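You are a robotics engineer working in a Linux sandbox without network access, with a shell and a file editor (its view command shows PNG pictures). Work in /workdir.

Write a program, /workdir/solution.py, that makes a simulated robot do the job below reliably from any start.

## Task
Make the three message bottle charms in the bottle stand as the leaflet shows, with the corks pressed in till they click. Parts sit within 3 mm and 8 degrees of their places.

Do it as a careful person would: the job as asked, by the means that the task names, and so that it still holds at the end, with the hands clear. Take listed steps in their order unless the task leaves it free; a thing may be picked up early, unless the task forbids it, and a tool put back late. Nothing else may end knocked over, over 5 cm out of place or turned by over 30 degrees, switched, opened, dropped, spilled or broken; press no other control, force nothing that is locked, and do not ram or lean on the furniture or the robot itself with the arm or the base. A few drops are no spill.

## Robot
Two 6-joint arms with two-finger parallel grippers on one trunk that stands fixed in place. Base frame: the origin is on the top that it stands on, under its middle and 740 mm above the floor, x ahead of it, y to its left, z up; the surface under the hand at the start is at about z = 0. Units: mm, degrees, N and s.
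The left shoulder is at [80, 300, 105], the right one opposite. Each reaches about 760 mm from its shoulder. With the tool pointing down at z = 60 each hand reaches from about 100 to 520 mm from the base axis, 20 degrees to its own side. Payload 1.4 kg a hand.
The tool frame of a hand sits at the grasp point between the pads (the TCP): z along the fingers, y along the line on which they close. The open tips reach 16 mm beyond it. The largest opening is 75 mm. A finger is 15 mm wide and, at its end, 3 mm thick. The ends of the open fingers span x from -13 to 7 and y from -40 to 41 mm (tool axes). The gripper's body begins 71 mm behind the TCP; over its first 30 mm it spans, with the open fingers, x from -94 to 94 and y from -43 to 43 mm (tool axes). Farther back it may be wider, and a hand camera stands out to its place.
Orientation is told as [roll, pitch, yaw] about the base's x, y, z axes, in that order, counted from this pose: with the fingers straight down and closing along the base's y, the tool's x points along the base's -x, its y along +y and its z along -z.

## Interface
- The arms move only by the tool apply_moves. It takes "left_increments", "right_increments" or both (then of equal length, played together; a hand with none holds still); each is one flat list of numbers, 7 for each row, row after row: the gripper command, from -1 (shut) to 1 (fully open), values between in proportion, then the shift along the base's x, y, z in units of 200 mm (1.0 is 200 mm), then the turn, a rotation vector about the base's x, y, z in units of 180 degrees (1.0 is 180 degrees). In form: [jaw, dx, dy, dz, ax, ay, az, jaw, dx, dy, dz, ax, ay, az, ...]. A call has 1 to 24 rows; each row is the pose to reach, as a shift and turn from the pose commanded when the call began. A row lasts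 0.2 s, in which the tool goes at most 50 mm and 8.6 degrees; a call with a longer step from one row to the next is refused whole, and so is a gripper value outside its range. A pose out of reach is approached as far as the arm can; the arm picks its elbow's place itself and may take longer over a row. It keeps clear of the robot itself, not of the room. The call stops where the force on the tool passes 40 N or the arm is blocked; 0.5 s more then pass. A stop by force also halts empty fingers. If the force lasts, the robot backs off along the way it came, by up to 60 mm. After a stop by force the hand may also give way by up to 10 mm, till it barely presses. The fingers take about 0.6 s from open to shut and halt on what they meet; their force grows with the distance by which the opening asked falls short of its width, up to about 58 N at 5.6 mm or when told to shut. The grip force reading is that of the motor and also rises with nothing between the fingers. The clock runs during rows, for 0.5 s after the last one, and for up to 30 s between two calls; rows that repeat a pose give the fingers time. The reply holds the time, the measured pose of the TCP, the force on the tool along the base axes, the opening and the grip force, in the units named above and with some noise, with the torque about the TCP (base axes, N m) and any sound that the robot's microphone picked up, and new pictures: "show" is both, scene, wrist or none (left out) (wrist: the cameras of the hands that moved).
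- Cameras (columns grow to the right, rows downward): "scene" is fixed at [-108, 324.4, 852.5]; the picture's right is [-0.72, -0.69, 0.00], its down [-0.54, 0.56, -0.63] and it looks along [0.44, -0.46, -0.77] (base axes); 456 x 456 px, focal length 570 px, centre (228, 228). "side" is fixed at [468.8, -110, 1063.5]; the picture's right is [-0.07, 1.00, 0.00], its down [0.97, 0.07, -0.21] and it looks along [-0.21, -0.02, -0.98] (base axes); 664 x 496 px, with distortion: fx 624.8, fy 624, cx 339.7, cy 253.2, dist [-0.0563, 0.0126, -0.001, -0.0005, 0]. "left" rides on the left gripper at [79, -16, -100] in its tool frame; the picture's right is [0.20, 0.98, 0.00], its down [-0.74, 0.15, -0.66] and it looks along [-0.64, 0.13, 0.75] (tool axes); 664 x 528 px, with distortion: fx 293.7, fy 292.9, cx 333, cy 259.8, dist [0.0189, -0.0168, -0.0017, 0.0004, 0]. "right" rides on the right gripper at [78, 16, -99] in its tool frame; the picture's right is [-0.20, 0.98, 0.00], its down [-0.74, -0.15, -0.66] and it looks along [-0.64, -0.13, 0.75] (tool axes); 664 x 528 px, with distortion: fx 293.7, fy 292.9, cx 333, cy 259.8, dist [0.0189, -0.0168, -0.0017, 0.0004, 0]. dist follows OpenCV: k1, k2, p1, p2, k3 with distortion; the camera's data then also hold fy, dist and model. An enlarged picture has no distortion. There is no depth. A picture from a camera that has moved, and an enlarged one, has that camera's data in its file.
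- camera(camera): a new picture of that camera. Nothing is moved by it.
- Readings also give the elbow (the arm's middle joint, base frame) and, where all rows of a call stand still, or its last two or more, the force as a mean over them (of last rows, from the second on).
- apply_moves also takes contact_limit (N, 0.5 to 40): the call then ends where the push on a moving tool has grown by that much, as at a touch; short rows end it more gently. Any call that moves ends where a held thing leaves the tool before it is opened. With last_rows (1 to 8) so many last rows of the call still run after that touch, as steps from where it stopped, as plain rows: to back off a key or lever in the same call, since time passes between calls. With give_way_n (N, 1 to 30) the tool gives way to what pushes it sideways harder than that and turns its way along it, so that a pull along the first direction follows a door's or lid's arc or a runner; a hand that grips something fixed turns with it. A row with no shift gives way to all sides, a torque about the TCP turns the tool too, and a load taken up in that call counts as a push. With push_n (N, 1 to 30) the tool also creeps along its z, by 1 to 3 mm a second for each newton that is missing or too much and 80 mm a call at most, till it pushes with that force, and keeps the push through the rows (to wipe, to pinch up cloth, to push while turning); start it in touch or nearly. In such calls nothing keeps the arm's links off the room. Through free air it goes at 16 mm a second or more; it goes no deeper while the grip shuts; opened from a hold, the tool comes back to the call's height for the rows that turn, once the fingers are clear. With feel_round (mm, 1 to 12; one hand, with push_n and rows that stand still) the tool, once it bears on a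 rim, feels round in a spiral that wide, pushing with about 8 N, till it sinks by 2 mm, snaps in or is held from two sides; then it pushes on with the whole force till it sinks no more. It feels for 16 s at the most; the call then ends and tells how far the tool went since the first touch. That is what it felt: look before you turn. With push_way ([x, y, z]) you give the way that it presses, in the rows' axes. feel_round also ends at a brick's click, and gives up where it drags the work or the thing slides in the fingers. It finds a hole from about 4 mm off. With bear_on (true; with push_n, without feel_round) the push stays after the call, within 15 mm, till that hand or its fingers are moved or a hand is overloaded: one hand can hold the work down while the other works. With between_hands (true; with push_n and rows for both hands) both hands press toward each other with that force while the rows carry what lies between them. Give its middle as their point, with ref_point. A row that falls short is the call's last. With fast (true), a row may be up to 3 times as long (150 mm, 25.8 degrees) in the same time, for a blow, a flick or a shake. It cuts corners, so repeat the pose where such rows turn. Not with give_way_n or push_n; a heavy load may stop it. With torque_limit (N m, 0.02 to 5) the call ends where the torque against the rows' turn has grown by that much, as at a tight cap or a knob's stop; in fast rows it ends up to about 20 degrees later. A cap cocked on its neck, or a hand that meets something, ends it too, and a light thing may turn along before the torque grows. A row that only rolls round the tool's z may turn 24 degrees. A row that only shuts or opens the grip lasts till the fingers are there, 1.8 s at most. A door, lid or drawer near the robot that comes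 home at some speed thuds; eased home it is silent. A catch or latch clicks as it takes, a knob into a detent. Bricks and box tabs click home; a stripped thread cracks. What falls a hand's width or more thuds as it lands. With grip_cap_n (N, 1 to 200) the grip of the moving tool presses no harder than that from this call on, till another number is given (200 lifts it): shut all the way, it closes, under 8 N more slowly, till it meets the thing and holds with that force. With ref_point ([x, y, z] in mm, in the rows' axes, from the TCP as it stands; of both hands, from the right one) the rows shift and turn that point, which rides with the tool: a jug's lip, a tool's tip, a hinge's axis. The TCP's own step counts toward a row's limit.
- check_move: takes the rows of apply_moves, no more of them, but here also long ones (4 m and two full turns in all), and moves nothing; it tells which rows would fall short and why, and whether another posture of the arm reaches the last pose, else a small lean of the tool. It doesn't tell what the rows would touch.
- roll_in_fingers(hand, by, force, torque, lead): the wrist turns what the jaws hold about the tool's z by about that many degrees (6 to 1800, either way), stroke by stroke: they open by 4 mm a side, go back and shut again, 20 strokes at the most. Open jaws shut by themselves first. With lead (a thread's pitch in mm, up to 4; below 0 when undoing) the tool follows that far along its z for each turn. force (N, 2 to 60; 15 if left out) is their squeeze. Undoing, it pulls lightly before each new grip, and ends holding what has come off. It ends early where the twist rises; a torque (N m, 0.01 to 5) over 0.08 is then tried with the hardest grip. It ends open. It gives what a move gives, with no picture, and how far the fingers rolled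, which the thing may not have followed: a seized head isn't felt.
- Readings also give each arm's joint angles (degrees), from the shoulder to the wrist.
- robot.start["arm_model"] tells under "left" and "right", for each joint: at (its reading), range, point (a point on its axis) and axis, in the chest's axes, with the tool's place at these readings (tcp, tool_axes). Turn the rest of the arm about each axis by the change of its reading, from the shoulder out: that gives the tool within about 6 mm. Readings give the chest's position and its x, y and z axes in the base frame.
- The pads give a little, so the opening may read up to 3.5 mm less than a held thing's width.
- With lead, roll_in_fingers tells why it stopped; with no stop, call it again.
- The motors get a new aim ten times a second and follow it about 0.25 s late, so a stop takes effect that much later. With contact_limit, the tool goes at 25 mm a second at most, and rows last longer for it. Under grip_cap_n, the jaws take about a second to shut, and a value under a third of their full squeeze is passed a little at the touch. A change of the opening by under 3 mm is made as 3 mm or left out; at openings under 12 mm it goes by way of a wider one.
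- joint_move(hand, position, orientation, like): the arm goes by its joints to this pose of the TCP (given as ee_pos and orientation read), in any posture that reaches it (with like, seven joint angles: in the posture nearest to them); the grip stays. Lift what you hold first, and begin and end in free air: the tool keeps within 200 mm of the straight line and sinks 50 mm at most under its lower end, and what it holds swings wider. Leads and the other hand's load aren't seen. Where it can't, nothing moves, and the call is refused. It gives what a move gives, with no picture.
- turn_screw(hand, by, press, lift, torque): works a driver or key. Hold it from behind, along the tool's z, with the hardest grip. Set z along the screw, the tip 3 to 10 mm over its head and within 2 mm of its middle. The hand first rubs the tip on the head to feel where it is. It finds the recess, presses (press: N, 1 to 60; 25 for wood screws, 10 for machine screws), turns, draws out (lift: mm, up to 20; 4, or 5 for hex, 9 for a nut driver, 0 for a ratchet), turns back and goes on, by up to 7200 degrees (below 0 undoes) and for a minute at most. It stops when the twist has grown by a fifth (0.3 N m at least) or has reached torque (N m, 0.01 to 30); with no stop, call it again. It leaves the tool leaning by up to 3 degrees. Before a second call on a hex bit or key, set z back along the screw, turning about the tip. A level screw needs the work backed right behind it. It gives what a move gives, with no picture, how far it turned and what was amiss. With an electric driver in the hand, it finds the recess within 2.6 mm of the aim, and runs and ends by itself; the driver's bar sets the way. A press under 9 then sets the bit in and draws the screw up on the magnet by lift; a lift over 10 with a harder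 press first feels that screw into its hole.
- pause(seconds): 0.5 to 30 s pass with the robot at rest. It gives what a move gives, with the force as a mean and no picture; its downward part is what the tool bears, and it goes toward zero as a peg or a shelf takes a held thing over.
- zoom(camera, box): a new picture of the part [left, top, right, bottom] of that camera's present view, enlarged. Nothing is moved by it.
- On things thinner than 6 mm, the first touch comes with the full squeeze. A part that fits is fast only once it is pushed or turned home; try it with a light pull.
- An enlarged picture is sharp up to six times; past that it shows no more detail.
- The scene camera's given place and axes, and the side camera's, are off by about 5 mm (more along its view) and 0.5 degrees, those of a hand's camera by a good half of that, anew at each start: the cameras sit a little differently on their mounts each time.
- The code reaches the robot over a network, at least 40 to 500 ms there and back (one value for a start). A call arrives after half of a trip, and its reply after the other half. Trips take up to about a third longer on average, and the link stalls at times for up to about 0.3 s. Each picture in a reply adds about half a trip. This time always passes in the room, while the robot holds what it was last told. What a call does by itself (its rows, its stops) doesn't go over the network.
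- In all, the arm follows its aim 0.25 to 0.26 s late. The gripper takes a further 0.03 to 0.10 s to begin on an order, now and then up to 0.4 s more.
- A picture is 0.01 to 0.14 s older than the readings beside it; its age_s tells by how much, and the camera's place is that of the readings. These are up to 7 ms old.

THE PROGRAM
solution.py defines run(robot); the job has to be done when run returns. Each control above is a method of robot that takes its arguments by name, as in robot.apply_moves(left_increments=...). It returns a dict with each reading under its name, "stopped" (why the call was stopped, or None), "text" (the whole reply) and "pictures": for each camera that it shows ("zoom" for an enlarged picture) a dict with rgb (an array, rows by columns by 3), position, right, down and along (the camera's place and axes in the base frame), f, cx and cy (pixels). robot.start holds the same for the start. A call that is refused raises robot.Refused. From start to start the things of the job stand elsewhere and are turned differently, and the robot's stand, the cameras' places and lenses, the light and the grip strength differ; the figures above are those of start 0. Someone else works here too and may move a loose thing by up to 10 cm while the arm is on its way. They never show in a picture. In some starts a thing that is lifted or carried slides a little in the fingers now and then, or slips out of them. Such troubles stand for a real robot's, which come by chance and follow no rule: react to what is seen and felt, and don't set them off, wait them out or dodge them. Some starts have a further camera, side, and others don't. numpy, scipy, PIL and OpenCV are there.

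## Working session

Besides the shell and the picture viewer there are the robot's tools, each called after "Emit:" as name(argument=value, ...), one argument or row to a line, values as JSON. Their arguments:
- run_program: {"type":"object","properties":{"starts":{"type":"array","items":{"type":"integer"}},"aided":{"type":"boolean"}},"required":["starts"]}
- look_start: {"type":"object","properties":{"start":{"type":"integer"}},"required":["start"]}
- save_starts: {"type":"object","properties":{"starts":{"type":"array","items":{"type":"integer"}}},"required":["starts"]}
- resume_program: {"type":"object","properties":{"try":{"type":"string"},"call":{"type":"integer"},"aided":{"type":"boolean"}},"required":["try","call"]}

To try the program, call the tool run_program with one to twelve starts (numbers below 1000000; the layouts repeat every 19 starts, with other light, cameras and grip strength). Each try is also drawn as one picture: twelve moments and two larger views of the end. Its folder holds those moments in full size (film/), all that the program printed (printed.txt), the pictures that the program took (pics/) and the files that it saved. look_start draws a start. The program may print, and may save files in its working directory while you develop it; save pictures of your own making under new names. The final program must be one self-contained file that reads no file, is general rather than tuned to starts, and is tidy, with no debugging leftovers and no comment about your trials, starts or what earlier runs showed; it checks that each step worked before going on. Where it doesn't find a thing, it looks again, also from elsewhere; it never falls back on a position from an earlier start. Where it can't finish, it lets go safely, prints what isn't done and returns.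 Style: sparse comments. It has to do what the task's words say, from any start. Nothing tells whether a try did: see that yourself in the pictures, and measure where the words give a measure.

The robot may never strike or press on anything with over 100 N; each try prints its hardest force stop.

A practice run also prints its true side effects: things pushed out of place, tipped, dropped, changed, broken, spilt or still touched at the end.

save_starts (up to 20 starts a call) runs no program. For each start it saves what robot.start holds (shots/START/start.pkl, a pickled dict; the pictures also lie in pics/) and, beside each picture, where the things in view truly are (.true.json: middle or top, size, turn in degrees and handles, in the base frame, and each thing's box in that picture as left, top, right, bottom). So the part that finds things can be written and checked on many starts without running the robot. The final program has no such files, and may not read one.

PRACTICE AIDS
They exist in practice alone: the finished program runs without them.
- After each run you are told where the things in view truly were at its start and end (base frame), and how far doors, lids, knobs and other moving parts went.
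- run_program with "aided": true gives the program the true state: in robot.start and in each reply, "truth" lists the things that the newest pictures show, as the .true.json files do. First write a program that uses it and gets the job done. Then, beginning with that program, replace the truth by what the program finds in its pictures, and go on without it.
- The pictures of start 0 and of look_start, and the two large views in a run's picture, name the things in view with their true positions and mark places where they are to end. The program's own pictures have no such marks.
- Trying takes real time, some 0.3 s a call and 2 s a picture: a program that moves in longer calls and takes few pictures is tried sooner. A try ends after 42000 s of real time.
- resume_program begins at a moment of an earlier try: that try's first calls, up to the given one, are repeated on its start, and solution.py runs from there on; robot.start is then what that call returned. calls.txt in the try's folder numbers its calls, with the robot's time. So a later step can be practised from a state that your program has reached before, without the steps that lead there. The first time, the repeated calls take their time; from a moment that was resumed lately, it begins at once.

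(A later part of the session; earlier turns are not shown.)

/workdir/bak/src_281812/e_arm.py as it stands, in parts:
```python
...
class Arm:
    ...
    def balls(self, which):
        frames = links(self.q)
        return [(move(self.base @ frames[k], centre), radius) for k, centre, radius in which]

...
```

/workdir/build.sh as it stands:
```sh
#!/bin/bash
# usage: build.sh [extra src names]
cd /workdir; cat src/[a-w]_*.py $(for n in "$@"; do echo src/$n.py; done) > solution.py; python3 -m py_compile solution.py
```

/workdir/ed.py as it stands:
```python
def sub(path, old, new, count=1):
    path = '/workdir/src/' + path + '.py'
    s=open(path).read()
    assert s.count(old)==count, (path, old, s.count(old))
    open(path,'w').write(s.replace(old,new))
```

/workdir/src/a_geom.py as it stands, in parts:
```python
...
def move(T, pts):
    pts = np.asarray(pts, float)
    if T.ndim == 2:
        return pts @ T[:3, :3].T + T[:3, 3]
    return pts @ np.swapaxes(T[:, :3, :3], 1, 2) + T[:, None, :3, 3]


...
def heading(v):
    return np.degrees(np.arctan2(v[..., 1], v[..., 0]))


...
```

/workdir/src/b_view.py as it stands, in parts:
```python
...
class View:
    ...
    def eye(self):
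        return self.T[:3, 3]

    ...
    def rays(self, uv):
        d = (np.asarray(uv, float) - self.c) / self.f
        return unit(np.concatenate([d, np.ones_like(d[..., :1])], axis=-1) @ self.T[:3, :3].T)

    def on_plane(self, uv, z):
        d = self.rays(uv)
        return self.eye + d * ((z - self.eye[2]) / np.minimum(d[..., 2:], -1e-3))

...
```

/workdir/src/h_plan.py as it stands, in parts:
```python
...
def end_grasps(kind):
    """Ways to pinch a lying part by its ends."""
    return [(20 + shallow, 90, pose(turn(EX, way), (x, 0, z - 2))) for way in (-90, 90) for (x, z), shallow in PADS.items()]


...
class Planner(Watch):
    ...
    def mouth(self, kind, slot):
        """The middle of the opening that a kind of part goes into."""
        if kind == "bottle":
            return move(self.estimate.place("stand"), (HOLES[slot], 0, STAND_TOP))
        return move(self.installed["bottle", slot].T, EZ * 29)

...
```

Emit:
resume_program(
  try="031_start90",
  call=783,
  aided=true,
)

```text
start 90: the program ran to its end; ended at 1341 s after 19 calls; force stops 0; side effects: none; picture: runs/032_start90/film.png
truly, at the start (base frame, mm): charm bottle middle [417.0, -26.0, 10.0], turned -88.0 degrees; pink glass pearl middle [192.0, -452.0, 15.0], turned 63.0 degrees; blue paper scroll middle [289.0, -589.0, 23.0], turned -18.0 degrees; charm bottle middle [374.0, -101.0, 37.0], turned 17.0 degrees; yellow glass pearl middle [347.0, -644.0, 15.0], turned -59.0 degrees; green paper scroll middle [351.0, -513.0, 23.0], turned 6.0 degrees; charm bottle middle [349.0, 136.0, 10.0], turned 169.0 degrees; teal glass pearl middle [257.0, -485.0, 15.0], turned 93.0 degrees; red paper scroll middle [379.0, -535.0, 23.0], turned -84.0 degrees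; cork stopper middle [340.0, -233.0, 10.0], turned -78.0 degrees; cork stopper middle [459.0, 58.0, 10.0], turned 10.0 degrees; cork stopper middle [238.0, -203.0, 10.0], turned -91.0 degrees; black glass pearl middle [207.0, -527.0, 18.0], turned -90.0 degrees; scroll board middle [257.0, -552.0, 9.0], turned -90.0 degrees; floral fabric middle [287.0, 230.0, 23.0], its own corners [[220.0, 320.0, 5.0], [161.0, 224.0, 0.0], [297.0, 142.0, 24.0], [409.0, 142.0, 2.0]], 22% lying open; purple paper scroll middle [317.0, -577.0, 23.0], turned -90.0 degrees
truly, at the end (base frame, mm): charm bottle middle [217.0, -353.0, 41.0], turned -2.0 degrees; pink glass pearl middle [216.0, -241.0, 22.0], turned 128.0 degrees; blue paper scroll middle [218.0, -240.0, 43.0], turned 43.0 degrees; charm bottle middle [217.0, -241.0, 41.0], turned -20.0 degrees; yellow glass pearl middle [217.0, -298.0, 22.0], turned -52.0 degrees; green paper scroll middle [217.0, -296.0, 43.0], turned 31.0 degrees; charm bottle middle [217.0, -297.0, 41.0], turned 179.0 degrees; teal glass pearl middle [216.0, -352.0, 22.0], turned 123.0 degrees; red paper scroll middle [218.0, -354.0, 43.0], turned -82.0 degrees; cork stopper middle [217.0, -353.0, 76.0], turned -92.0 degrees; cork stopper middle [217.0, -297.0, 76.0], turned 90.0 degrees; cork stopper middle [217.0, -241.0, 76.0], turned -88.0 degrees; floral fabric middle [287.0, 230.0, 23.0], its own corners [[220.0, 320.0, 5.0], [161.0, 224.0, 0.0], [294.0, 143.0, 24.0], [410.0, 142.0, 2.0]], 23% lying open; bottle stand middle [217.0, -297.0, 11.0], turned -90.0 degrees; bottle charm leaflet middle [526.0, -302.0, 133.0], turned -91.0 degrees
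```

```bash
cd /workdir; cp -r src bak/c10b; ./build.sh; python3 - <<'E'
import ast,re,collections
src=open('solution.py').read(); t=ast.parse(src)
words=collections.Counter(re.findall(r'[A-Za-z_]\w*',src))
names=set()
for n in ast.walk(t):
    if isinstance(n,(ast.FunctionDef,ast.ClassDef)): names.add(n.name)
    elif isinstance(n,ast.Name) and isinstance(n.ctx,ast.Store): names.add(n.id)
    elif isinstance(n,ast.Attribute) and isinstance(n.ctx,ast.Store): names.add(n.attr)
    elif isinstance(n,ast.alias): names.add(n.asname or n.name)
    elif isinstance(n,ast.arg): names.add(n.arg)
print('once:',[n for n in names if words[n]<2])
# attributes stored but never loaded
st={n.attr for n in ast.walk(t) if isinstance(n,ast.Attribute) and isinstance(n.ctx,ast.Store)}
ld={n.attr for n in ast.walk(t) if isinstance(n,ast.Attribute) and isinstance(n.ctx,ast.Load)}
print('never loaded',st-ld)
for f in ast.walk(t):
    if isinstance(f,ast.FunctionDef):
        s={n.id for n in ast.walk(f) if isinstance(n,ast.Name) and isinstance(n.ctx,ast.Store)}|{a.arg for a in f.args.args}
        l={n.id for n in ast.walk(f) if isinstance(n,ast.Name) and isinstance(n.ctx,ast.Load)}
        u=s-l-{'_','self'}
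        if u: print(f.name,u)
L=src.split('\n'); print(len(L),[(k,sum(len(l)>k for l in L)) for k in (100,120,130,140,150)])
E
grep -n '#' solution.py | cut -c1-170; sed -n 1,30p solution.py
```

```text
once: ['on_plane', '__getitem__', '__str__', 'centres']
never loaded set()
cloth_mask {'centres'}
end_grasps {'kind'}
2460 [(100, 226), (120, 59), (130, 19), (140, 4), (150, 2)]
20:# ---------------------------------------------------------------- geometry
114:# ---------------------------------------------------------------- kinematics
116:# The arm with all joints at zero, from the foot of its first axis.
182:# ---------------------------------------------------------------- pictures
275:# ---------------------------------------------------------------- boards and stand
277:# In their own frames x runs along the rows of holes. A rack is (y, half length, half width, top, holes, radius).
416:# What sets a true tool pose off from the read one: (name, expected value, spread).
570:# ---------------------------------------------------------------- parts
572:# Colours as (log red/green, log green/blue), with the felt taken as neutral.
577:# How glassy a tint is: glass makes wood and felt a little greener, and the pink fabric paler.
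580:# Convex solids of revolution as (z, radius) pairs; z points to the end that belongs on top.
588:# Edges to look for: (sort, solid or circle, solids that hide it, spacing, weights of own colour, of light, of any contrast).
599:# By how many mm the edges seem to lie outside the true ones, and how much that varies.
980:# ---------------------------------------------------------------- spotting parts
1089:# ---------------------------------------------------------------- arms
1105:# A finger's sections, with y counted outward from its pad.
1109:SOFTNESS = 1.1  # mm by which the tool gives way to a newton
1126:# Balls on the wrist and the forearm, as (link, centre with all joints at zero, radius).
1367:# ---------------------------------------------------------------- finding ways
1370:# The table's far, left and right edges from the stand; walls or furniture may rise there.
1390:        self.shunned = None  # a place round which the stand and its charms may be anywhere
1598:# ---------------------------------------------------------------- keeping track of parts
1829:# ---------------------------------------------------------------- choosing grasps
1831:# With their costs: where along its axis a part is held, and where on the pads.
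1837:FABRIC_GAP = 22.0  # fingers that shut nearer to the fabric may catch it
1838:# How high a part's middle ends above the mouth that it goes into.
2092:# ---------------------------------------------------------------- handling parts
2295:# ---------------------------------------------------------------- the job
2362:            # It may have dropped into its bottle.
import collections
import functools
import heapq
import itertools
import math
import re

import cv2
import numpy as np
from scipy import ndimage
from scipy.spatial.transform import Rotation

EX, EY, EZ = np.eye(3)


class Trouble(Exception):
    """A step did not work out."""


# ---------------------------------------------------------------- geometry

def norm(v):
    return np.sqrt(np.einsum("...i,...i", v, v))


def unit(v):
    v = np.asarray(v, float)
    return v / np.maximum(norm(v), 1e-12)[..., None]
```

```bash
cd /workdir; for f in src/[a-w]_*.py; do awk -v f=$(basename $f .py) 'length>120{print f":"NR": "$0}' $f; done
```

```text
a_geom:119: TWISTS = np.array([pose(np.cross(np.eye(3), axis), np.cross(point, axis)) - np.diag([0, 0, 0, 1]) for axis, point in zip(AXES, PIVOTS)])
b_view:17:             maps = cv2.initUndistortRectifyMap(K, np.asarray(pic["dist"], float), None, even, rgb.shape[1::-1], cv2.CV_32FC1)
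c_room:72:         score = sum(cv2.filter2D(layer.astype(np.float32), -1, kernel.astype(np.float32), borderType=cv2.BORDER_CONSTANT)
c_room:221:         """Fits fixtures' edges from x on; gives the state, its covariance and each one's (points matched, number in view)."""
d_parts:21: # Edges to look for: (sort, solid or circle, solids that hide it, spacing, weights of own colour, of light, of any contrast).
d_parts:41:     """Light, colour along the line from felt to wood, and colour across it, of which glare leaves only strong colours."""
d_parts:51:         return ramp(across + 0.12 * np.minimum(along, 0.45), 0.055, 0.11) * ramp(along, 0.1, 0.35) * ramp(across, 0.25, 0.17)
d_parts:53:         return ramp(across, 0.02, -0.07) * ramp(across, -0.2, -0.13) + ramp(across, 0.45, 0.25) * ramp(across, 0.1, 0.17)
d_parts:130:     out = out[{"band": facing > 0.15, "face": sight[:, 2] * up > 0.25, "inner": (facing < -0.3) & (sight[:, 2] > 0.4)}[sort]]
d_parts:206:         return np.vstack([rings(solid[::len(solid) // 5 + 1], 30) for solid in SOLIDS[self.kind]] + [rings(((0, self.radius),), 30)])
d_parts:220:         d = np.array([[norm(own[..., :2]) - max(r for _, r in solid), np.maximum(solid[0][0] - own[..., 2], own[..., 2] - solid[-1][0])]
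d_parts:239:             places.append(T[:3, 3] + patch.T[:3, :2] @ offsets[score.argmax()] * norm(T[:3, 3] - view.eye) / norm(middle - view.eye))
d_parts:260:         information = np.linalg.inv(np.block([[P, np.zeros((6, 1))], [np.zeros((1, 6)), (doubt + 0.6 * patch.grain) ** 2]]))
d_parts:272:                 strength = sum(edge_strength(layers, line + d * n[:, None, ::-1] * (1, -1), n, weights, width * patch.scale)
d_parts:292:         inside = region(patch, T, shown, -1.5 if self.kind == "cork" else -0.8) & ~region(patch, T, hiding, 0.5) & (patch.free > 0)
d_parts:369:             if len(tried) < 5 and all(angle(poses[k][:3, 2], other) > 22 for other in tried) and scores[k] > 0.5 * scores.max():
d_parts:407:             scores.append(2 * cv2.matchTemplate(brass, drawn[15:-15, 15:-15], cv2.TM_CCORR).max() / (drawn.sum() + brass.sum()))
d_parts:472:                 self.field = self.STEP * (ndimage.distance_transform_edt(~filled) - ndimage.distance_transform_edt(filled))
d_parts:488:         scores.append(cv2.filter2D(maybe, -1, np.float32(bar / bar.sum())) - cv2.filter2D(glass, -1, np.float32(beside / beside.sum())))
d_parts:489:     return cv2.resize(np.max(scores, axis=0), size), cv2.resize(yaws[np.argmax(scores, axis=0)], size, interpolation=cv2.INTER_NEAREST)
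d_parts:508:             found += [(blob[i, j], look, pts[i, j], None) for i, j in summits(blob, 0.45 if look == "cork" else 0.22, 17)]
d_parts:514:             return cv2.warpAffine(light, np.c_[np.eye(2), -offset[:2]], light.shape[::-1], borderMode=cv2.BORDER_REPLICATE)
d_parts:516:         ring = sum(np.clip(at(9.3 * d) - np.maximum(at(6.3 * d), at(12.3 * d)), -0.1, 0.2) for d in bearing(np.arange(0, 360, 22.5))) / 3.2
e_arm:15:     weights = np.prod([np.where(grid([0, 1], [0, 1], [0, 1])[:, k], t[:, k:k + 1], 1 - t[:, k:k + 1]) for k in range(3)], axis=0)
e_arm:20: FINGER = [(16, -6, 6.5, 0, 3), (6, -15.5, 7, 0, 5), (-10, -30.5, 7, 0, 8.5), (-34, -54, 7.5, 0, 19), (-52, -95, 8, 0, 27), (-68, -96, 8, 0, 27)]
f_cell:102:                 free = np.minimum(free, self.distance(move(arm.true_pose(q) @ arm.grasp, arm.held.points()), skip).min(1))
f_cell:109:             q = np.vstack([np.linspace(a, b, int(np.abs(a - b).max() / 2.0) + 2) for a, b in zip([start] + stops, stops)])
f_cell:113:             need = np.minimum(*[min(end, 15) - 0.5 + 0.12 * np.maximum(np.abs(q - q[k]).max(1) * 2, norm(tips - tips[k]))
f_cell:127:         tries = [[goal]] + [[raised(start, a), raised(goal, b), goal] for a, b in ((30, 30), (70, 70), (0, 110), (110, 0), (120, 120))]
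f_cell:134:                 stops = [raised(start, self.random.uniform(5, 90)), middle, raised(goal, self.random.uniform(5, 90)), goal]
f_cell:171:         rays = np.array([-turn(EZ, b) @ turn(EY, a) @ EZ for a in range(0, 61, 10) for b in range(0, 360, 30 if a else 360)])
f_cell:203:             for x, y, distance in ((50, 0, 270), (80, 70, 270), (80, -70, 270), (120, 0, 300), (0, 0, 260), (70, 0, 320), (150, 0, 270)):
f_cell:222:                 view = self.look_at(arm, np.array([*target, 0.0]), 370 if k < 3 else 300, slant=10 * (k % 3), unlike=used)
g_sight:35:             name = "stand" if part.home is not None else min(before, key=lambda name: norm(part.place - before[name][:3, 3]))
g_sight:47:         return arm.enlarge(wide, np.vstack([point + half * ring @ along_axis(point - wide.eye).T for point, half in balls]))
g_sight:61:                 for name, place in self.estimate.places().items() for y, _, _, top, xs, radius in RACKS[name] for x in xs]
g_sight:127:                     or sum(look == name and norm(point - at) < 12 for name, at in self.rejected) >= (3 if wanted else 1)):
g_sight:138:         stops = [("right", (300, 40)), ("right", (120, 100)), ("right", (-100, 100)), ("left", (-200, 60)), ("left", (-380, 130)),
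g_sight:139:                  ("right", (420, 120)), ("right", (380, -40)), ("right", (150, -60)), ("right", (0, 170)), ("right", (-120, -60)),
h_plan:41:     return [(20 + shallow, 90, pose(turn(EX, way), (x, 0, z - 2))) for way in (-90, 90) for (x, z), shallow in PADS.items()]
h_plan:66:             costs = costs + 20 * ((norm(tools[:, :3, 3] - tool[:3, 3]) < 20) & ((tools[:, :3, :3] * tool[:3, :3]).sum((1, 2)) > 2.85))
h_plan:82:                     swept = np.vstack([hand_points(round(opening), False), grid([-18, 7], np.array([-0.5, 0, 0.5]) * opening, [16])])
h_plan:83:                     fabric = self.cloth.distance(move(tools[rough], swept).reshape(-1, 3)).reshape(len(rough), -1).min(1)
h_plan:84:                     totals = costs[rough] + 4 * extra ** 2 + 2 * np.clip(5 - room, 0, 5) ** 1.7 + 4 * np.maximum(FABRIC_GAP - fabric, 0)
h_plan:92:         return next((hold for _, hold in self.holds(arm, target.poses @ inv(grasp), target.costs, openings, skip, below)), None)
h_plan:104:         z = {"bottle": SEATED["bottle"], "pearl": 1.2 - tips, "scroll": max(2.0 - tips, -1.0), "cork": SEATED["cork"]}[part.kind]
h_plan:125:         crowd = np.min([norm((pts - other.place)[:, :2]) - other.reach for other in self.parts if other is not part] + [np.full(len(pts), 99)], axis=0)
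h_plan:129:         costs = (0.2 * np.maximum(50 - crowd, 0) + 0.01 * norm(pts - part.place) + 0.01 * norm(pts - self.mouth("bottle", 1))
h_plan:138:         return Target(np.vstack(poses), np.concatenate([np.repeat(costs + 3 * drop, len(spins)) for drop in drops]), [], False)
h_plan:141:         """For each of some grasps that has a cost and can be taken: its number and the best hold for it, cheapest first."""
h_plan:146:             for k, hold in self.holds(arm, tools.reshape(-1, 4, 4), np.repeat(costs[numbers], len(SPINS)), openings, [part], below):
h_plan:152:         """The cheapest plan that ends in the stand or upright at the stage; staged keeps the holds found for the latter."""
h_plan:192:         """Straight into the stand if that is easy, else upright to a free spot, else laid down with a better heading."""
h_plan:227:         """A plan that only moves a part to a better place close by, with the fingers farther than this from the fabric."""
h_plan:237:         """The target of free places to which the fingers go at most so far; best are those off the fabric and toward the right arm."""
h_plan:245:         level = np.all([np.isclose(self.ground(spine + (part.radius + 4) * d), spine[..., 2] - part.radius) for d in bearing(np.arange(0, 360, 45.0))], axis=(0, 2))
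h_plan:249:                  + 0.1 * np.maximum(norm(away) - 380, 0) + 0.15 * np.abs(wrap(heading(poses[:, :3, 2]) - heading(away), 180)))
i_job:53:         balls = [(move(arm.tool, arm.grasp[:3, 3]), part.reach + 14)] + [(self.mouth(part.kind, slot), 16) for _ in range(bottle is not None)]
i_job:102:         for target in (planned, self.put_aside(part), self.put_aside(part, level), self.put_aside(part, part.axis, (0, 5, 10))):
```

```bash
cd /workdir; grep -n "def on_plane" -B2 -A8 src/*.py; grep -n "centres" -B8 -A6 src/d_parts.py; sed -n 140,263p src/h_plan.py
```

```text
src/b_view.py-35-        return unit(np.concatenate([d, np.ones_like(d[..., :1])], axis=-1) @ self.T[:3, :3].T)
src/b_view.py-36-
src/b_view.py:37:    def on_plane(self, uv, z):
src/b_view.py-38-        d = self.rays(uv)
src/b_view.py-39-        return self.eye + d * ((z - self.eye[2]) / np.minimum(d[..., 2:], -1e-3))
src/b_view.py-40-
src/b_view.py-41-    def sees(self, uv, margin=2):
src/b_view.py-42-        inside = ((uv >= margin) & (uv <= self.size - 1 - margin)).all(axis=-1)
src/b_view.py-43-        ij = np.clip(np.round(uv), 0, self.size - 1).astype(int)
src/b_view.py-44-        return inside & (self.free[ij[..., 1], ij[..., 0]] > 0)
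src/b_view.py-45-
420-        if all(norm(at - other) > apart * 0.7 for other in kept):
421-            kept.append(at)
422-    return kept[:12]
423-
424-
425-def cloth_mask(view):
426-    """Where the floral fabric is in a wide picture."""
427-    pink = (likeness(shades(view.rgb, view.gains, "pink"), "pink") > 0.5).astype(np.uint8) * view.free
428:    count, labels, stats, centres = cv2.connectedComponentsWithStats(pink)
429-    per_pixel = (view.eye[2] / view.f) ** 2
430-    mask = np.isin(labels, [k for k in range(1, count) if stats[k, 4] * per_pixel > 700]).astype(np.uint8)
431-    return cv2.morphologyEx(mask, cv2.MORPH_CLOSE, cv2.getStructuringElement(cv2.MORPH_ELLIPSE, (13, 13)))
432-
433-
434-def cloth_moved(before, after, point):
    def picks(self, arm, part, choice, costs, below=np.inf):
        """For each of some grasps that has a cost and can be taken: its number and the best hold for it, cheapest first."""
        numbers, known = np.flatnonzero(np.isfinite(costs)), set()
        if len(numbers) and norm(part.place - arm.base[:3, 3]) < 720:
            tools = part.T @ pose(SPINS) @ inv(np.array([choice[k][2] for k in numbers]))[:, None]
            openings = part.width(choice[0][2]) + np.array([14, 8, 5])
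            for k, hold in self.holds(arm, tools.reshape(-1, 4, 4), np.repeat(costs[numbers], len(SPINS)), openings, [part], below):
                if k // len(SPINS) not in known:
                    known.add(k // len(SPINS))
                    yield numbers[k // len(SPINS)], hold

    def direct(self, part, slot, stage, staged, below=np.inf):
        """The cheapest plan that ends in the stand or upright at the stage; staged keeps the holds found for the latter."""
        standing, best, ends = part.kind == "pearl" or part.axis[2] > 0.98, None, []
        for cost, lean, grasp in grasps(part.kind):
            end_on = part.kind == "bottle" and angle(grasp[:3, 2], self.arms["right"].mount[:3, 3] - grasp[:3, 3]) < 15
            cost, ways = cost + 0.15 * lean * standing + 8 * end_on, []
            if lean <= (40 if standing and part.kind != "pearl" else 56):
                home = self.in_stand(part, as_held(part, grasp), slot)
                ways = [(cost + 0.5 * max(lean - 15, 0), home)] * (home is not None) + [(cost + 30, stage)]
            ends.append(ways)
        for arm in self.arms.values():
            left = arm.hand == "left"
            prices = [[(cost + (43 if target.final else 3) * left, target) for cost, target in ways] for ways in ends]
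            least = np.array([min([cost for cost, _ in ways], default=np.inf) for ways in prices])
            for k, pick in self.picks(arm, part, grasps(part.kind), least, below):
                if pick.cost >= below:
                    break
                grasp = as_held(part, grasps(part.kind)[k][2])
                for cost, target in prices[k]:
                    cost += pick.cost - least[k]
                    if cost >= below:
                        continue
                    if target.final:
                        put = self.putting(arm, part, grasp, target, below - cost)
                    elif (arm.hand, k) in staged:
                        put = staged[arm.hand, k]
                    else:
                        put = staged[arm.hand, k] = self.putting(arm, part, grasp, target, 45)
                    if put is not None and cost + put.cost < below:
                        below = cost + put.cost
                        best = Plan(below, arm, pick, None if target.final else target)
        return best

    def plan(self, part, slot):
        """The next move for a part: on its way to the stand, unless it first has to be cleared of the fabric."""
        best = self.route(part, slot)
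        if abs(part.axis[2]) < 0.5 and (best is None or best.pick.fabric < FABRIC_GAP - 4):
            return self.clearing(part, -np.inf if best is None else best.pick.fabric + 4) or best
        return best

    def route(self, part, slot):
        """Straight into the stand if that is easy, else upright to a free spot, else laid down with a better heading."""
        stage, staged = self.put_aside(part), {}
        best = self.direct(part, slot, stage, staged)
        if part.kind == "pearl" or part.axis[2] > 0.98 or (best is not None and best.cost < 75):
            return best
        spare = None
        for choice in (grasps(part.kind), end_grasps(part.kind)):
            below = np.inf if best is None else best.cost - 15
            for there, relay in self.relays(part, choice, below):
                here, part.T = part.T, there
                after = self.direct(part, slot, stage, staged, min(below - relay.cost, 75))
                part.T, spare = here, spare or relay
                if after is not None:
                    return relay._replace(cost=relay.cost + after.cost)
        return best or spare

    def easy_picks(self, part, choice, below):
        """The cheapest ways to take a lying part with either arm, as (hold, arm, grasp)."""
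        costs = np.array([cost + 0.1 * abs(90 - lean) for cost, lean, _ in choice])
        picks = [(pick, arm, choice[k][2]) for arm in self.arms.values()
                 for k, pick in itertools.islice(self.picks(arm, part, choice, costs, below), 12)]
        return sorted(picks, key=lambda row: row[0].cost)

    def relays(self, part, choice, below):
        """Poses in which a lying part can be laid down again, each with the plan for that."""
        picks = self.easy_picks(part, choice, min(below, 130))
        for there in self.lying_places(part) if picks else ():
            target = Target(there @ pose(SPINS), np.zeros(len(SPINS)), [], False)
            for pick, arm, grasp in picks:
                put = self.putting(arm, part, grasp, target, min(below - pick.cost, 30))
                if put is not None:
                    yield there, Plan(pick.cost + put.cost, arm, pick, target)
                    break

    def clearing(self, part, fabric):
        """A plan that only moves a part to a better place close by, with the fingers farther than this from the fabric."""
        for pick, arm, _ in self.easy_picks(part, grasps(part.kind), np.inf):
            if pick.fabric > fabric:
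                grasp = inv(pick.tool) @ part.T
                target = self.close_by(part, grasp, 120)
                if self.putting(arm, part, grasp, target) is not None:
                    return Plan(pick.cost, arm, pick, target)
        return None

    def close_by(self, part, grasp, most):
        """The target of free places to which the fingers go at most so far; best are those off the fabric and toward the right arm."""
        along, right = move(inv(grasp), EZ * 12)[2], self.arms["right"].base[:3, 3]
        pivot, steps = move(part.T, EZ * along), grid(*[np.arange(-most, most + 1, 12.0)] * 2, [0])
        pts = pivot + steps[norm(steps) <= most]
        pts[:, 2] = self.ground(pts) + part.radius
        poses = pose(SPINS[::2] @ along_axis(EX, part.T[:3, :3]), pts[:, None]).reshape(-1, 4, 4) @ shift(-along * EZ)
        spine = move(poses, np.outer(np.linspace(-1, 1, 5), EZ * (part.reach - part.radius)))
        room = self.distance(spine + 12 * EZ, [part], cloth=99.0).min(1) - part.radius
        level = np.all([np.isclose(self.ground(spine + (part.radius + 4) * d), spine[..., 2] - part.radius) for d in bearing(np.arange(0, 360, 45.0))], axis=(0, 2))
        fabric = np.maximum(50 - self.cloth.distance(spine.reshape(-1, 3)), 0).reshape(-1, 5)
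        away = poses[:, :3, 3] - right
        costs = (fabric.mean(1) + fabric[:, 0 if along > 0 else -1] + 2 * np.maximum(11 - room, 0)
                 + 0.1 * np.maximum(norm(away) - 380, 0) + 0.15 * np.abs(wrap(heading(poses[:, :3, 2]) - heading(away), 180)))
        keep = level & (room > 5)
        return Target(poses[keep], costs[keep], [], False)

    def lying_places(self, part):
        """Poses in which a part may be laid down to be stood up from there."""
        pts, costs = self.free_spots(part, part.reach + 8)
        chosen = []
        for point in pts[np.argsort(costs + 0.05 * np.abs(pts[:, 1] + 60) - 0.5 * pts[:, 2])]:
            if len(chosen) < 5 and all(norm(point - other) > 45 for other in chosen):
                chosen.append(point)
        for yaw in (0, 45, -45, 90, -90, 135, -135, 180):
            for point in chosen:
                axis = bearing(heading(self.arms["right"].base[:3, 3] - point) + yaw)
                yield pose(along_axis(axis), point + EZ * part.depth(axis))
```

```bash
cd /workdir; python3 - <<'E'
from ed import sub
sub('b_view','''    def on_plane(self, uv, z):
        d = self.rays(uv)
        return self.eye + d * ((z - self.eye[2]) / np.minimum(d[..., 2:], -1e-3))

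''','')
sub('d_parts','count, labels, stats, centres =','count, labels, stats, _ =')
sub('h_plan','def end_grasps(kind):','def end_grasps():')
sub('h_plan','end_grasps(part.kind))','end_grasps())')
sub('c_room','''"""Fits fixtures' edges from x on; gives the state, its covariance and each one's (points matched, number in view)."""''','''"""Fits fixtures' edges from x on; gives the state, its covariance, and (points matched, number in view)."""''')
sub('d_parts','''# Edges to look for: (sort, solid or circle, solids that hide it, spacing, weights of own colour, of light, of any contrast).''','''# Edges to look for: (sort, solid or circle, solids that hide it, spacing, weights of colour, light and any contrast).''')
sub('d_parts','''"""Light, colour along the line from felt to wood, and colour across it, of which glare leaves only strong colours."""''','''"""Light, colour along the line from felt to wood, and colour across it; under glare only strong colours count."""''')
sub('h_plan','''"""For each of some grasps that has a cost and can be taken: its number and the best hold for it, cheapest first."""''','''"""The number and the best hold of each grasp that has a cost and can be taken, cheapest first."""''')
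sub('h_plan','''"""The cheapest plan that ends in the stand or upright at the stage; staged keeps the holds found for the latter."""''','''"""The cheapest plan that ends in the stand, or upright at the stage, whose holds are kept in staged."""''')
sub('h_plan','''"""Straight into the stand if that is easy, else upright to a free spot, else laid down with a better heading."""''','''"""Straight into the stand if that is easy, else upright to a free spot, else laid down to point better."""''')
sub('h_plan','''"""A plan that only moves a part to a better place close by, with the fingers farther than this from the fabric."""''','''"""A plan that only moves a part to a better place close by, with the fingers this far from the fabric."""''')
sub('h_plan','''"""The target of free places to which the fingers go at most so far; best are those off the fabric and toward the right arm."""''','''"""The target of free places within some distance, best off the fabric and toward the right arm."""''')
sub('i_job','''        balls = [(move(arm.tool, arm.grasp[:3, 3]), part.reach + 14)] + [(self.mouth(part.kind, slot), 16) for _ in range(bottle is not None)]
''','''        balls = [(move(arm.tool, arm.grasp[:3, 3]), part.reach + 14)]
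        if bottle is not None:
            balls.append((self.mouth(part.kind, slot), 16))
''')
sub('g_sight','''        stops = [("right", (300, 40)), ("right", (120, 100)), ("right", (-100, 100)), ("left", (-200, 60)), ("left", (-380, 130)),
                 ("right", (420, 120)), ("right", (380, -40)), ("right", (150, -60)), ("right", (0, 170)), ("right", (-120, -60)),
                 ("left", (-380, -30)), ("left", (-250, 200))]
''','''        stops = [("right", (300, 40)), ("right", (120, 100)), ("right", (-100, 100)), ("left", (-200, 60)),
                 ("left", (-380, 130)), ("right", (420, 120)), ("right", (380, -40)), ("right", (150, -60)),
                 ("right", (0, 170)), ("right", (-120, -60)), ("left", (-380, -30)), ("left", (-250, 200))]
''')
sub('f_cell','''            for x, y, distance in ((50, 0, 270), (80, 70, 270), (80, -70, 270), (120, 0, 300), (0, 0, 260), (70, 0, 320), (150, 0, 270)):
''','''            for x, y, distance in SEARCH:
''')
sub('f_cell','''TABLE = (425, 684, -640)
''','''TABLE = (425, 684, -640)
SEARCH = ((50, 0, 270), (80, 70, 270), (80, -70, 270), (120, 0, 300), (0, 0, 260), (70, 0, 320), (150, 0, 270))
''')
E
grep -n "rays(" src/[a-w]*.py | head; cat > wrapl.py <<'E'
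# wraps lines over 120 columns at the shallowest good break inside brackets; the AST stays the same
import ast,glob,io,tokenize
for f in sorted(glob.glob('src/[a-w]_*.py')):
    src=open(f).read(); before=ast.dump(ast.parse(src)); skip=set()
    while True:
        L=src.split('\n'); long=[k for k,l in enumerate(L) if len(l)>120 and l not in skip]
        if not long: break
        k=long[0]; stack=[]; opts=[]; prev=None
        for t in tokenize.generate_tokens(io.StringIO(src).readline):
            if t.start[0]==k+1 and stack and prev and prev.end[0]==k+1 and t.string.strip():
                kind=0 if t.string in('for','if','and','or') else 1 if prev.string==',' and t.start[1]>prev.end[1] else 2 if t.string in '+-&' and t.start[1]>prev.end[1] and prev.string not in ',(' else None
                ind=stack[-1]+1
                if kind is not None and prev.end[1]<=120 and ind+len(L[k])-t.start[1]<=120 and t.start[1]-ind>20: opts.append((len(stack),kind,-t.start[1],prev.end[1],ind))
            if t.string in '([{' and t.type==tokenize.OP: stack.append(t.start[1])
            elif t.string in ')]}' and t.type==tokenize.OP: stack.pop()
            prev=t
        if not opts: print('MANUAL',f,k+1,L[k]); skip.add(L[k]); continue
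        _,_,s,e,ind=min(opts); L[k:k+1]=[L[k][:e],' '*ind+L[k][-s:]]; src='\n'.join(L)
    assert ast.dump(ast.parse(src))==before
    open(f,'w').write(src)
E
cp -r src bak/c10c; python3 wrapl.py; diff -r bak/c10c src | grep '^>' | cut -c3-
```

```text
src/b_view.py:33:    def rays(self, uv):
MANUAL src/d_parts.py 54         return ramp(across, 0.02, -0.07) * ramp(across, -0.2, -0.13) + ramp(across, 0.45, 0.25) * ramp(across, 0.1, 0.17)
MANUAL src/d_parts.py 243             places.append(T[:3, 3] + patch.T[:3, :2] @ offsets[score.argmax()] * norm(T[:3, 3] - view.eye) / norm(middle - view.eye))
MANUAL src/g_sight.py 35             name = "stand" if part.home is not None else min(before, key=lambda name: norm(part.place - before[name][:3, 3]))
MANUAL src/h_plan.py 86                     fabric = self.cloth.distance(move(tools[rough], swept).reshape(-1, 3)).reshape(len(rough), -1).min(1)
MANUAL src/h_plan.py 87                     totals = costs[rough] + 4 * extra ** 2 + 2 * np.clip(5 - room, 0, 5) ** 1.7 + 4 * np.maximum(FABRIC_GAP - fabric, 0)
TWISTS = np.array([pose(np.cross(np.eye(3), axis), np.cross(point, axis)) - np.diag([0, 0, 0, 1])
                   for axis, point in zip(AXES, PIVOTS)])
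            maps = cv2.initUndistortRectifyMap(K, np.asarray(pic["dist"], float), None, even, rgb.shape[1::-1],
                                               cv2.CV_32FC1)
        score = sum(cv2.filter2D(layer.astype(np.float32), -1, kernel.astype(np.float32),
                                 borderType=cv2.BORDER_CONSTANT)
        return ramp(across + 0.12 * np.minimum(along, 0.45), 0.055,
                    0.11) * ramp(along, 0.1, 0.35) * ramp(across, 0.25, 0.17)
    out = out[{"band": facing > 0.15, "face": sight[:, 2] * up > 0.25,
               "inner": (facing < -0.3) & (sight[:, 2] > 0.4)}[sort]]
        return np.vstack([rings(solid[::len(solid) // 5 + 1], 30) for solid in SOLIDS[self.kind]]
                         + [rings(((0, self.radius),), 30)])
        d = np.array([[norm(own[..., :2]) - max(r for _, r in solid),
                       np.maximum(solid[0][0] - own[..., 2], own[..., 2] - solid[-1][0])]
        information = np.linalg.inv(np.block([[P, np.zeros((6, 1))],
                                              [np.zeros((1, 6)), (doubt + 0.6 * patch.grain) ** 2]]))
                strength = sum(edge_strength(layers, line + d * n[:, None, ::-1] * (1, -1), n, weights,
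                                             width * patch.scale)
        inside = region(patch, T, shown, -1.5
                        if self.kind == "cork" else -0.8) & ~region(patch, T, hiding, 0.5) & (patch.free > 0)
            if len(tried) < 5 and all(angle(poses[k][:3, 2], other) > 22
                                      for other in tried) and scores[k] > 0.5 * scores.max():
            scores.append(2 * cv2.matchTemplate(brass, drawn[15:-15, 15:-15],
                                                cv2.TM_CCORR).max() / (drawn.sum() + brass.sum()))
                self.field = self.STEP * (ndimage.distance_transform_edt(~filled)
                                          - ndimage.distance_transform_edt(filled))
        scores.append(cv2.filter2D(maybe, -1, np.float32(bar / bar.sum()))
                      - cv2.filter2D(glass, -1, np.float32(beside / beside.sum())))
    return cv2.resize(np.max(scores, axis=0), size), cv2.resize(yaws[np.argmax(scores, axis=0)], size,
                                                                interpolation=cv2.INTER_NEAREST)
            found += [(blob[i, j], look, pts[i, j], None)
                      for i, j in summits(blob, 0.45 if look == "cork" else 0.22, 17)]
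            return cv2.warpAffine(light, np.c_[np.eye(2), -offset[:2]], light.shape[::-1],
                                  borderMode=cv2.BORDER_REPLICATE)
        ring = sum(np.clip(at(9.3 * d) - np.maximum(at(6.3 * d), at(12.3 * d)), -0.1, 0.2)
                   for d in bearing(np.arange(0, 360, 22.5))) / 3.2
    weights = np.prod([np.where(grid([0, 1], [0, 1], [0, 1])[:, k], t[:, k:k + 1], 1 - t[:, k:k + 1])
                       for k in range(3)], axis=0)
FINGER = [(16, -6, 6.5, 0, 3), (6, -15.5, 7, 0, 5), (-10, -30.5, 7, 0, 8.5), (-34, -54, 7.5, 0, 19),
          (-52, -95, 8, 0, 27), (-68, -96, 8, 0, 27)]
                free = np.minimum(free, self.distance(move(arm.true_pose(q) @ arm.grasp, arm.held.points()),
                                                      skip).min(1))
            q = np.vstack([np.linspace(a, b, int(np.abs(a - b).max() / 2.0) + 2)
                           for a, b in zip([start] + stops, stops)])
            need = np.minimum(*[min(end, 15) - 0.5 + 0.12 * np.maximum(np.abs(q - q[k]).max(1) * 2,
                                                                       norm(tips - tips[k]))
        tries = [[goal]] + [[raised(start, a), raised(goal, b), goal]
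                            for a, b in ((30, 30), (70, 70), (0, 110), (110, 0), (120, 120))]
                stops = [raised(start, self.random.uniform(5, 90)), middle, raised(goal, self.random.uniform(5, 90)),
                         goal]
        rays = np.array([-turn(EZ, b) @ turn(EY, a) @ EZ for a in range(0, 61, 10)
                         for b in range(0, 360, 30 if a else 360)])
                view = self.look_at(arm, np.array([*target, 0.0]), 370
                                    if k < 3 else 300, slant=10 * (k % 3), unlike=used)
        return arm.enlarge(wide, np.vstack([point + half * ring @ along_axis(point - wide.eye).T
                                            for point, half in balls]))
                for name, place in self.estimate.places().items() for y, _, _, top, xs, radius in RACKS[name]
                for x in xs]
                    or sum(look == name and norm(point - at) < 12
                           for name, at in self.rejected) >= (3 if wanted else 1)):
    return [(20 + shallow, 90, pose(turn(EX, way), (x, 0, z - 2))) for way in (-90, 90)
            for (x, z), shallow in PADS.items()]
            costs = costs + 20 * ((norm(tools[:, :3, 3] - tool[:3, 3]) < 20)
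                                  & ((tools[:, :3, :3] * tool[:3, :3]).sum((1, 2)) > 2.85))
                    swept = np.vstack([hand_points(round(opening), False),
                                       grid([-18, 7], np.array([-0.5, 0, 0.5]) * opening, [16])])
        return next((hold for _, hold in self.holds(arm, target.poses @ inv(grasp), target.costs, openings, skip,
                                                    below)), None)
        z = {"bottle": SEATED["bottle"], "pearl": 1.2 - tips, "scroll": max(2.0 - tips, -1.0),
             "cork": SEATED["cork"]}[part.kind]
        crowd = np.min([norm((pts - other.place)[:, :2]) - other.reach for other in self.parts if other is not part]
                       + [np.full(len(pts), 99)], axis=0)
        costs = (0.2 * np.maximum(50 - crowd, 0) + 0.01 * norm(pts - part.place)
                 + 0.01 * norm(pts - self.mouth("bottle", 1))
        return Target(np.vstack(poses), np.concatenate([np.repeat(costs + 3 * drop, len(spins)) for drop in drops]), [],
                      False)
            for k, hold in self.holds(arm, tools.reshape(-1, 4, 4), np.repeat(costs[numbers], len(SPINS)), openings,
                                      [part], below):
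        level = np.all([np.isclose(self.ground(spine + (part.radius + 4) * d), spine[..., 2] - part.radius)
                        for d in bearing(np.arange(0, 360, 45.0))], axis=(0, 2))
                 + 0.1 * np.maximum(norm(away) - 380, 0)
                 + 0.15 * np.abs(wrap(heading(poses[:, :3, 2]) - heading(away), 180)))
        for target in (planned, self.put_aside(part), self.put_aside(part, level),
                       self.put_aside(part, part.axis, (0, 5, 10))):
```

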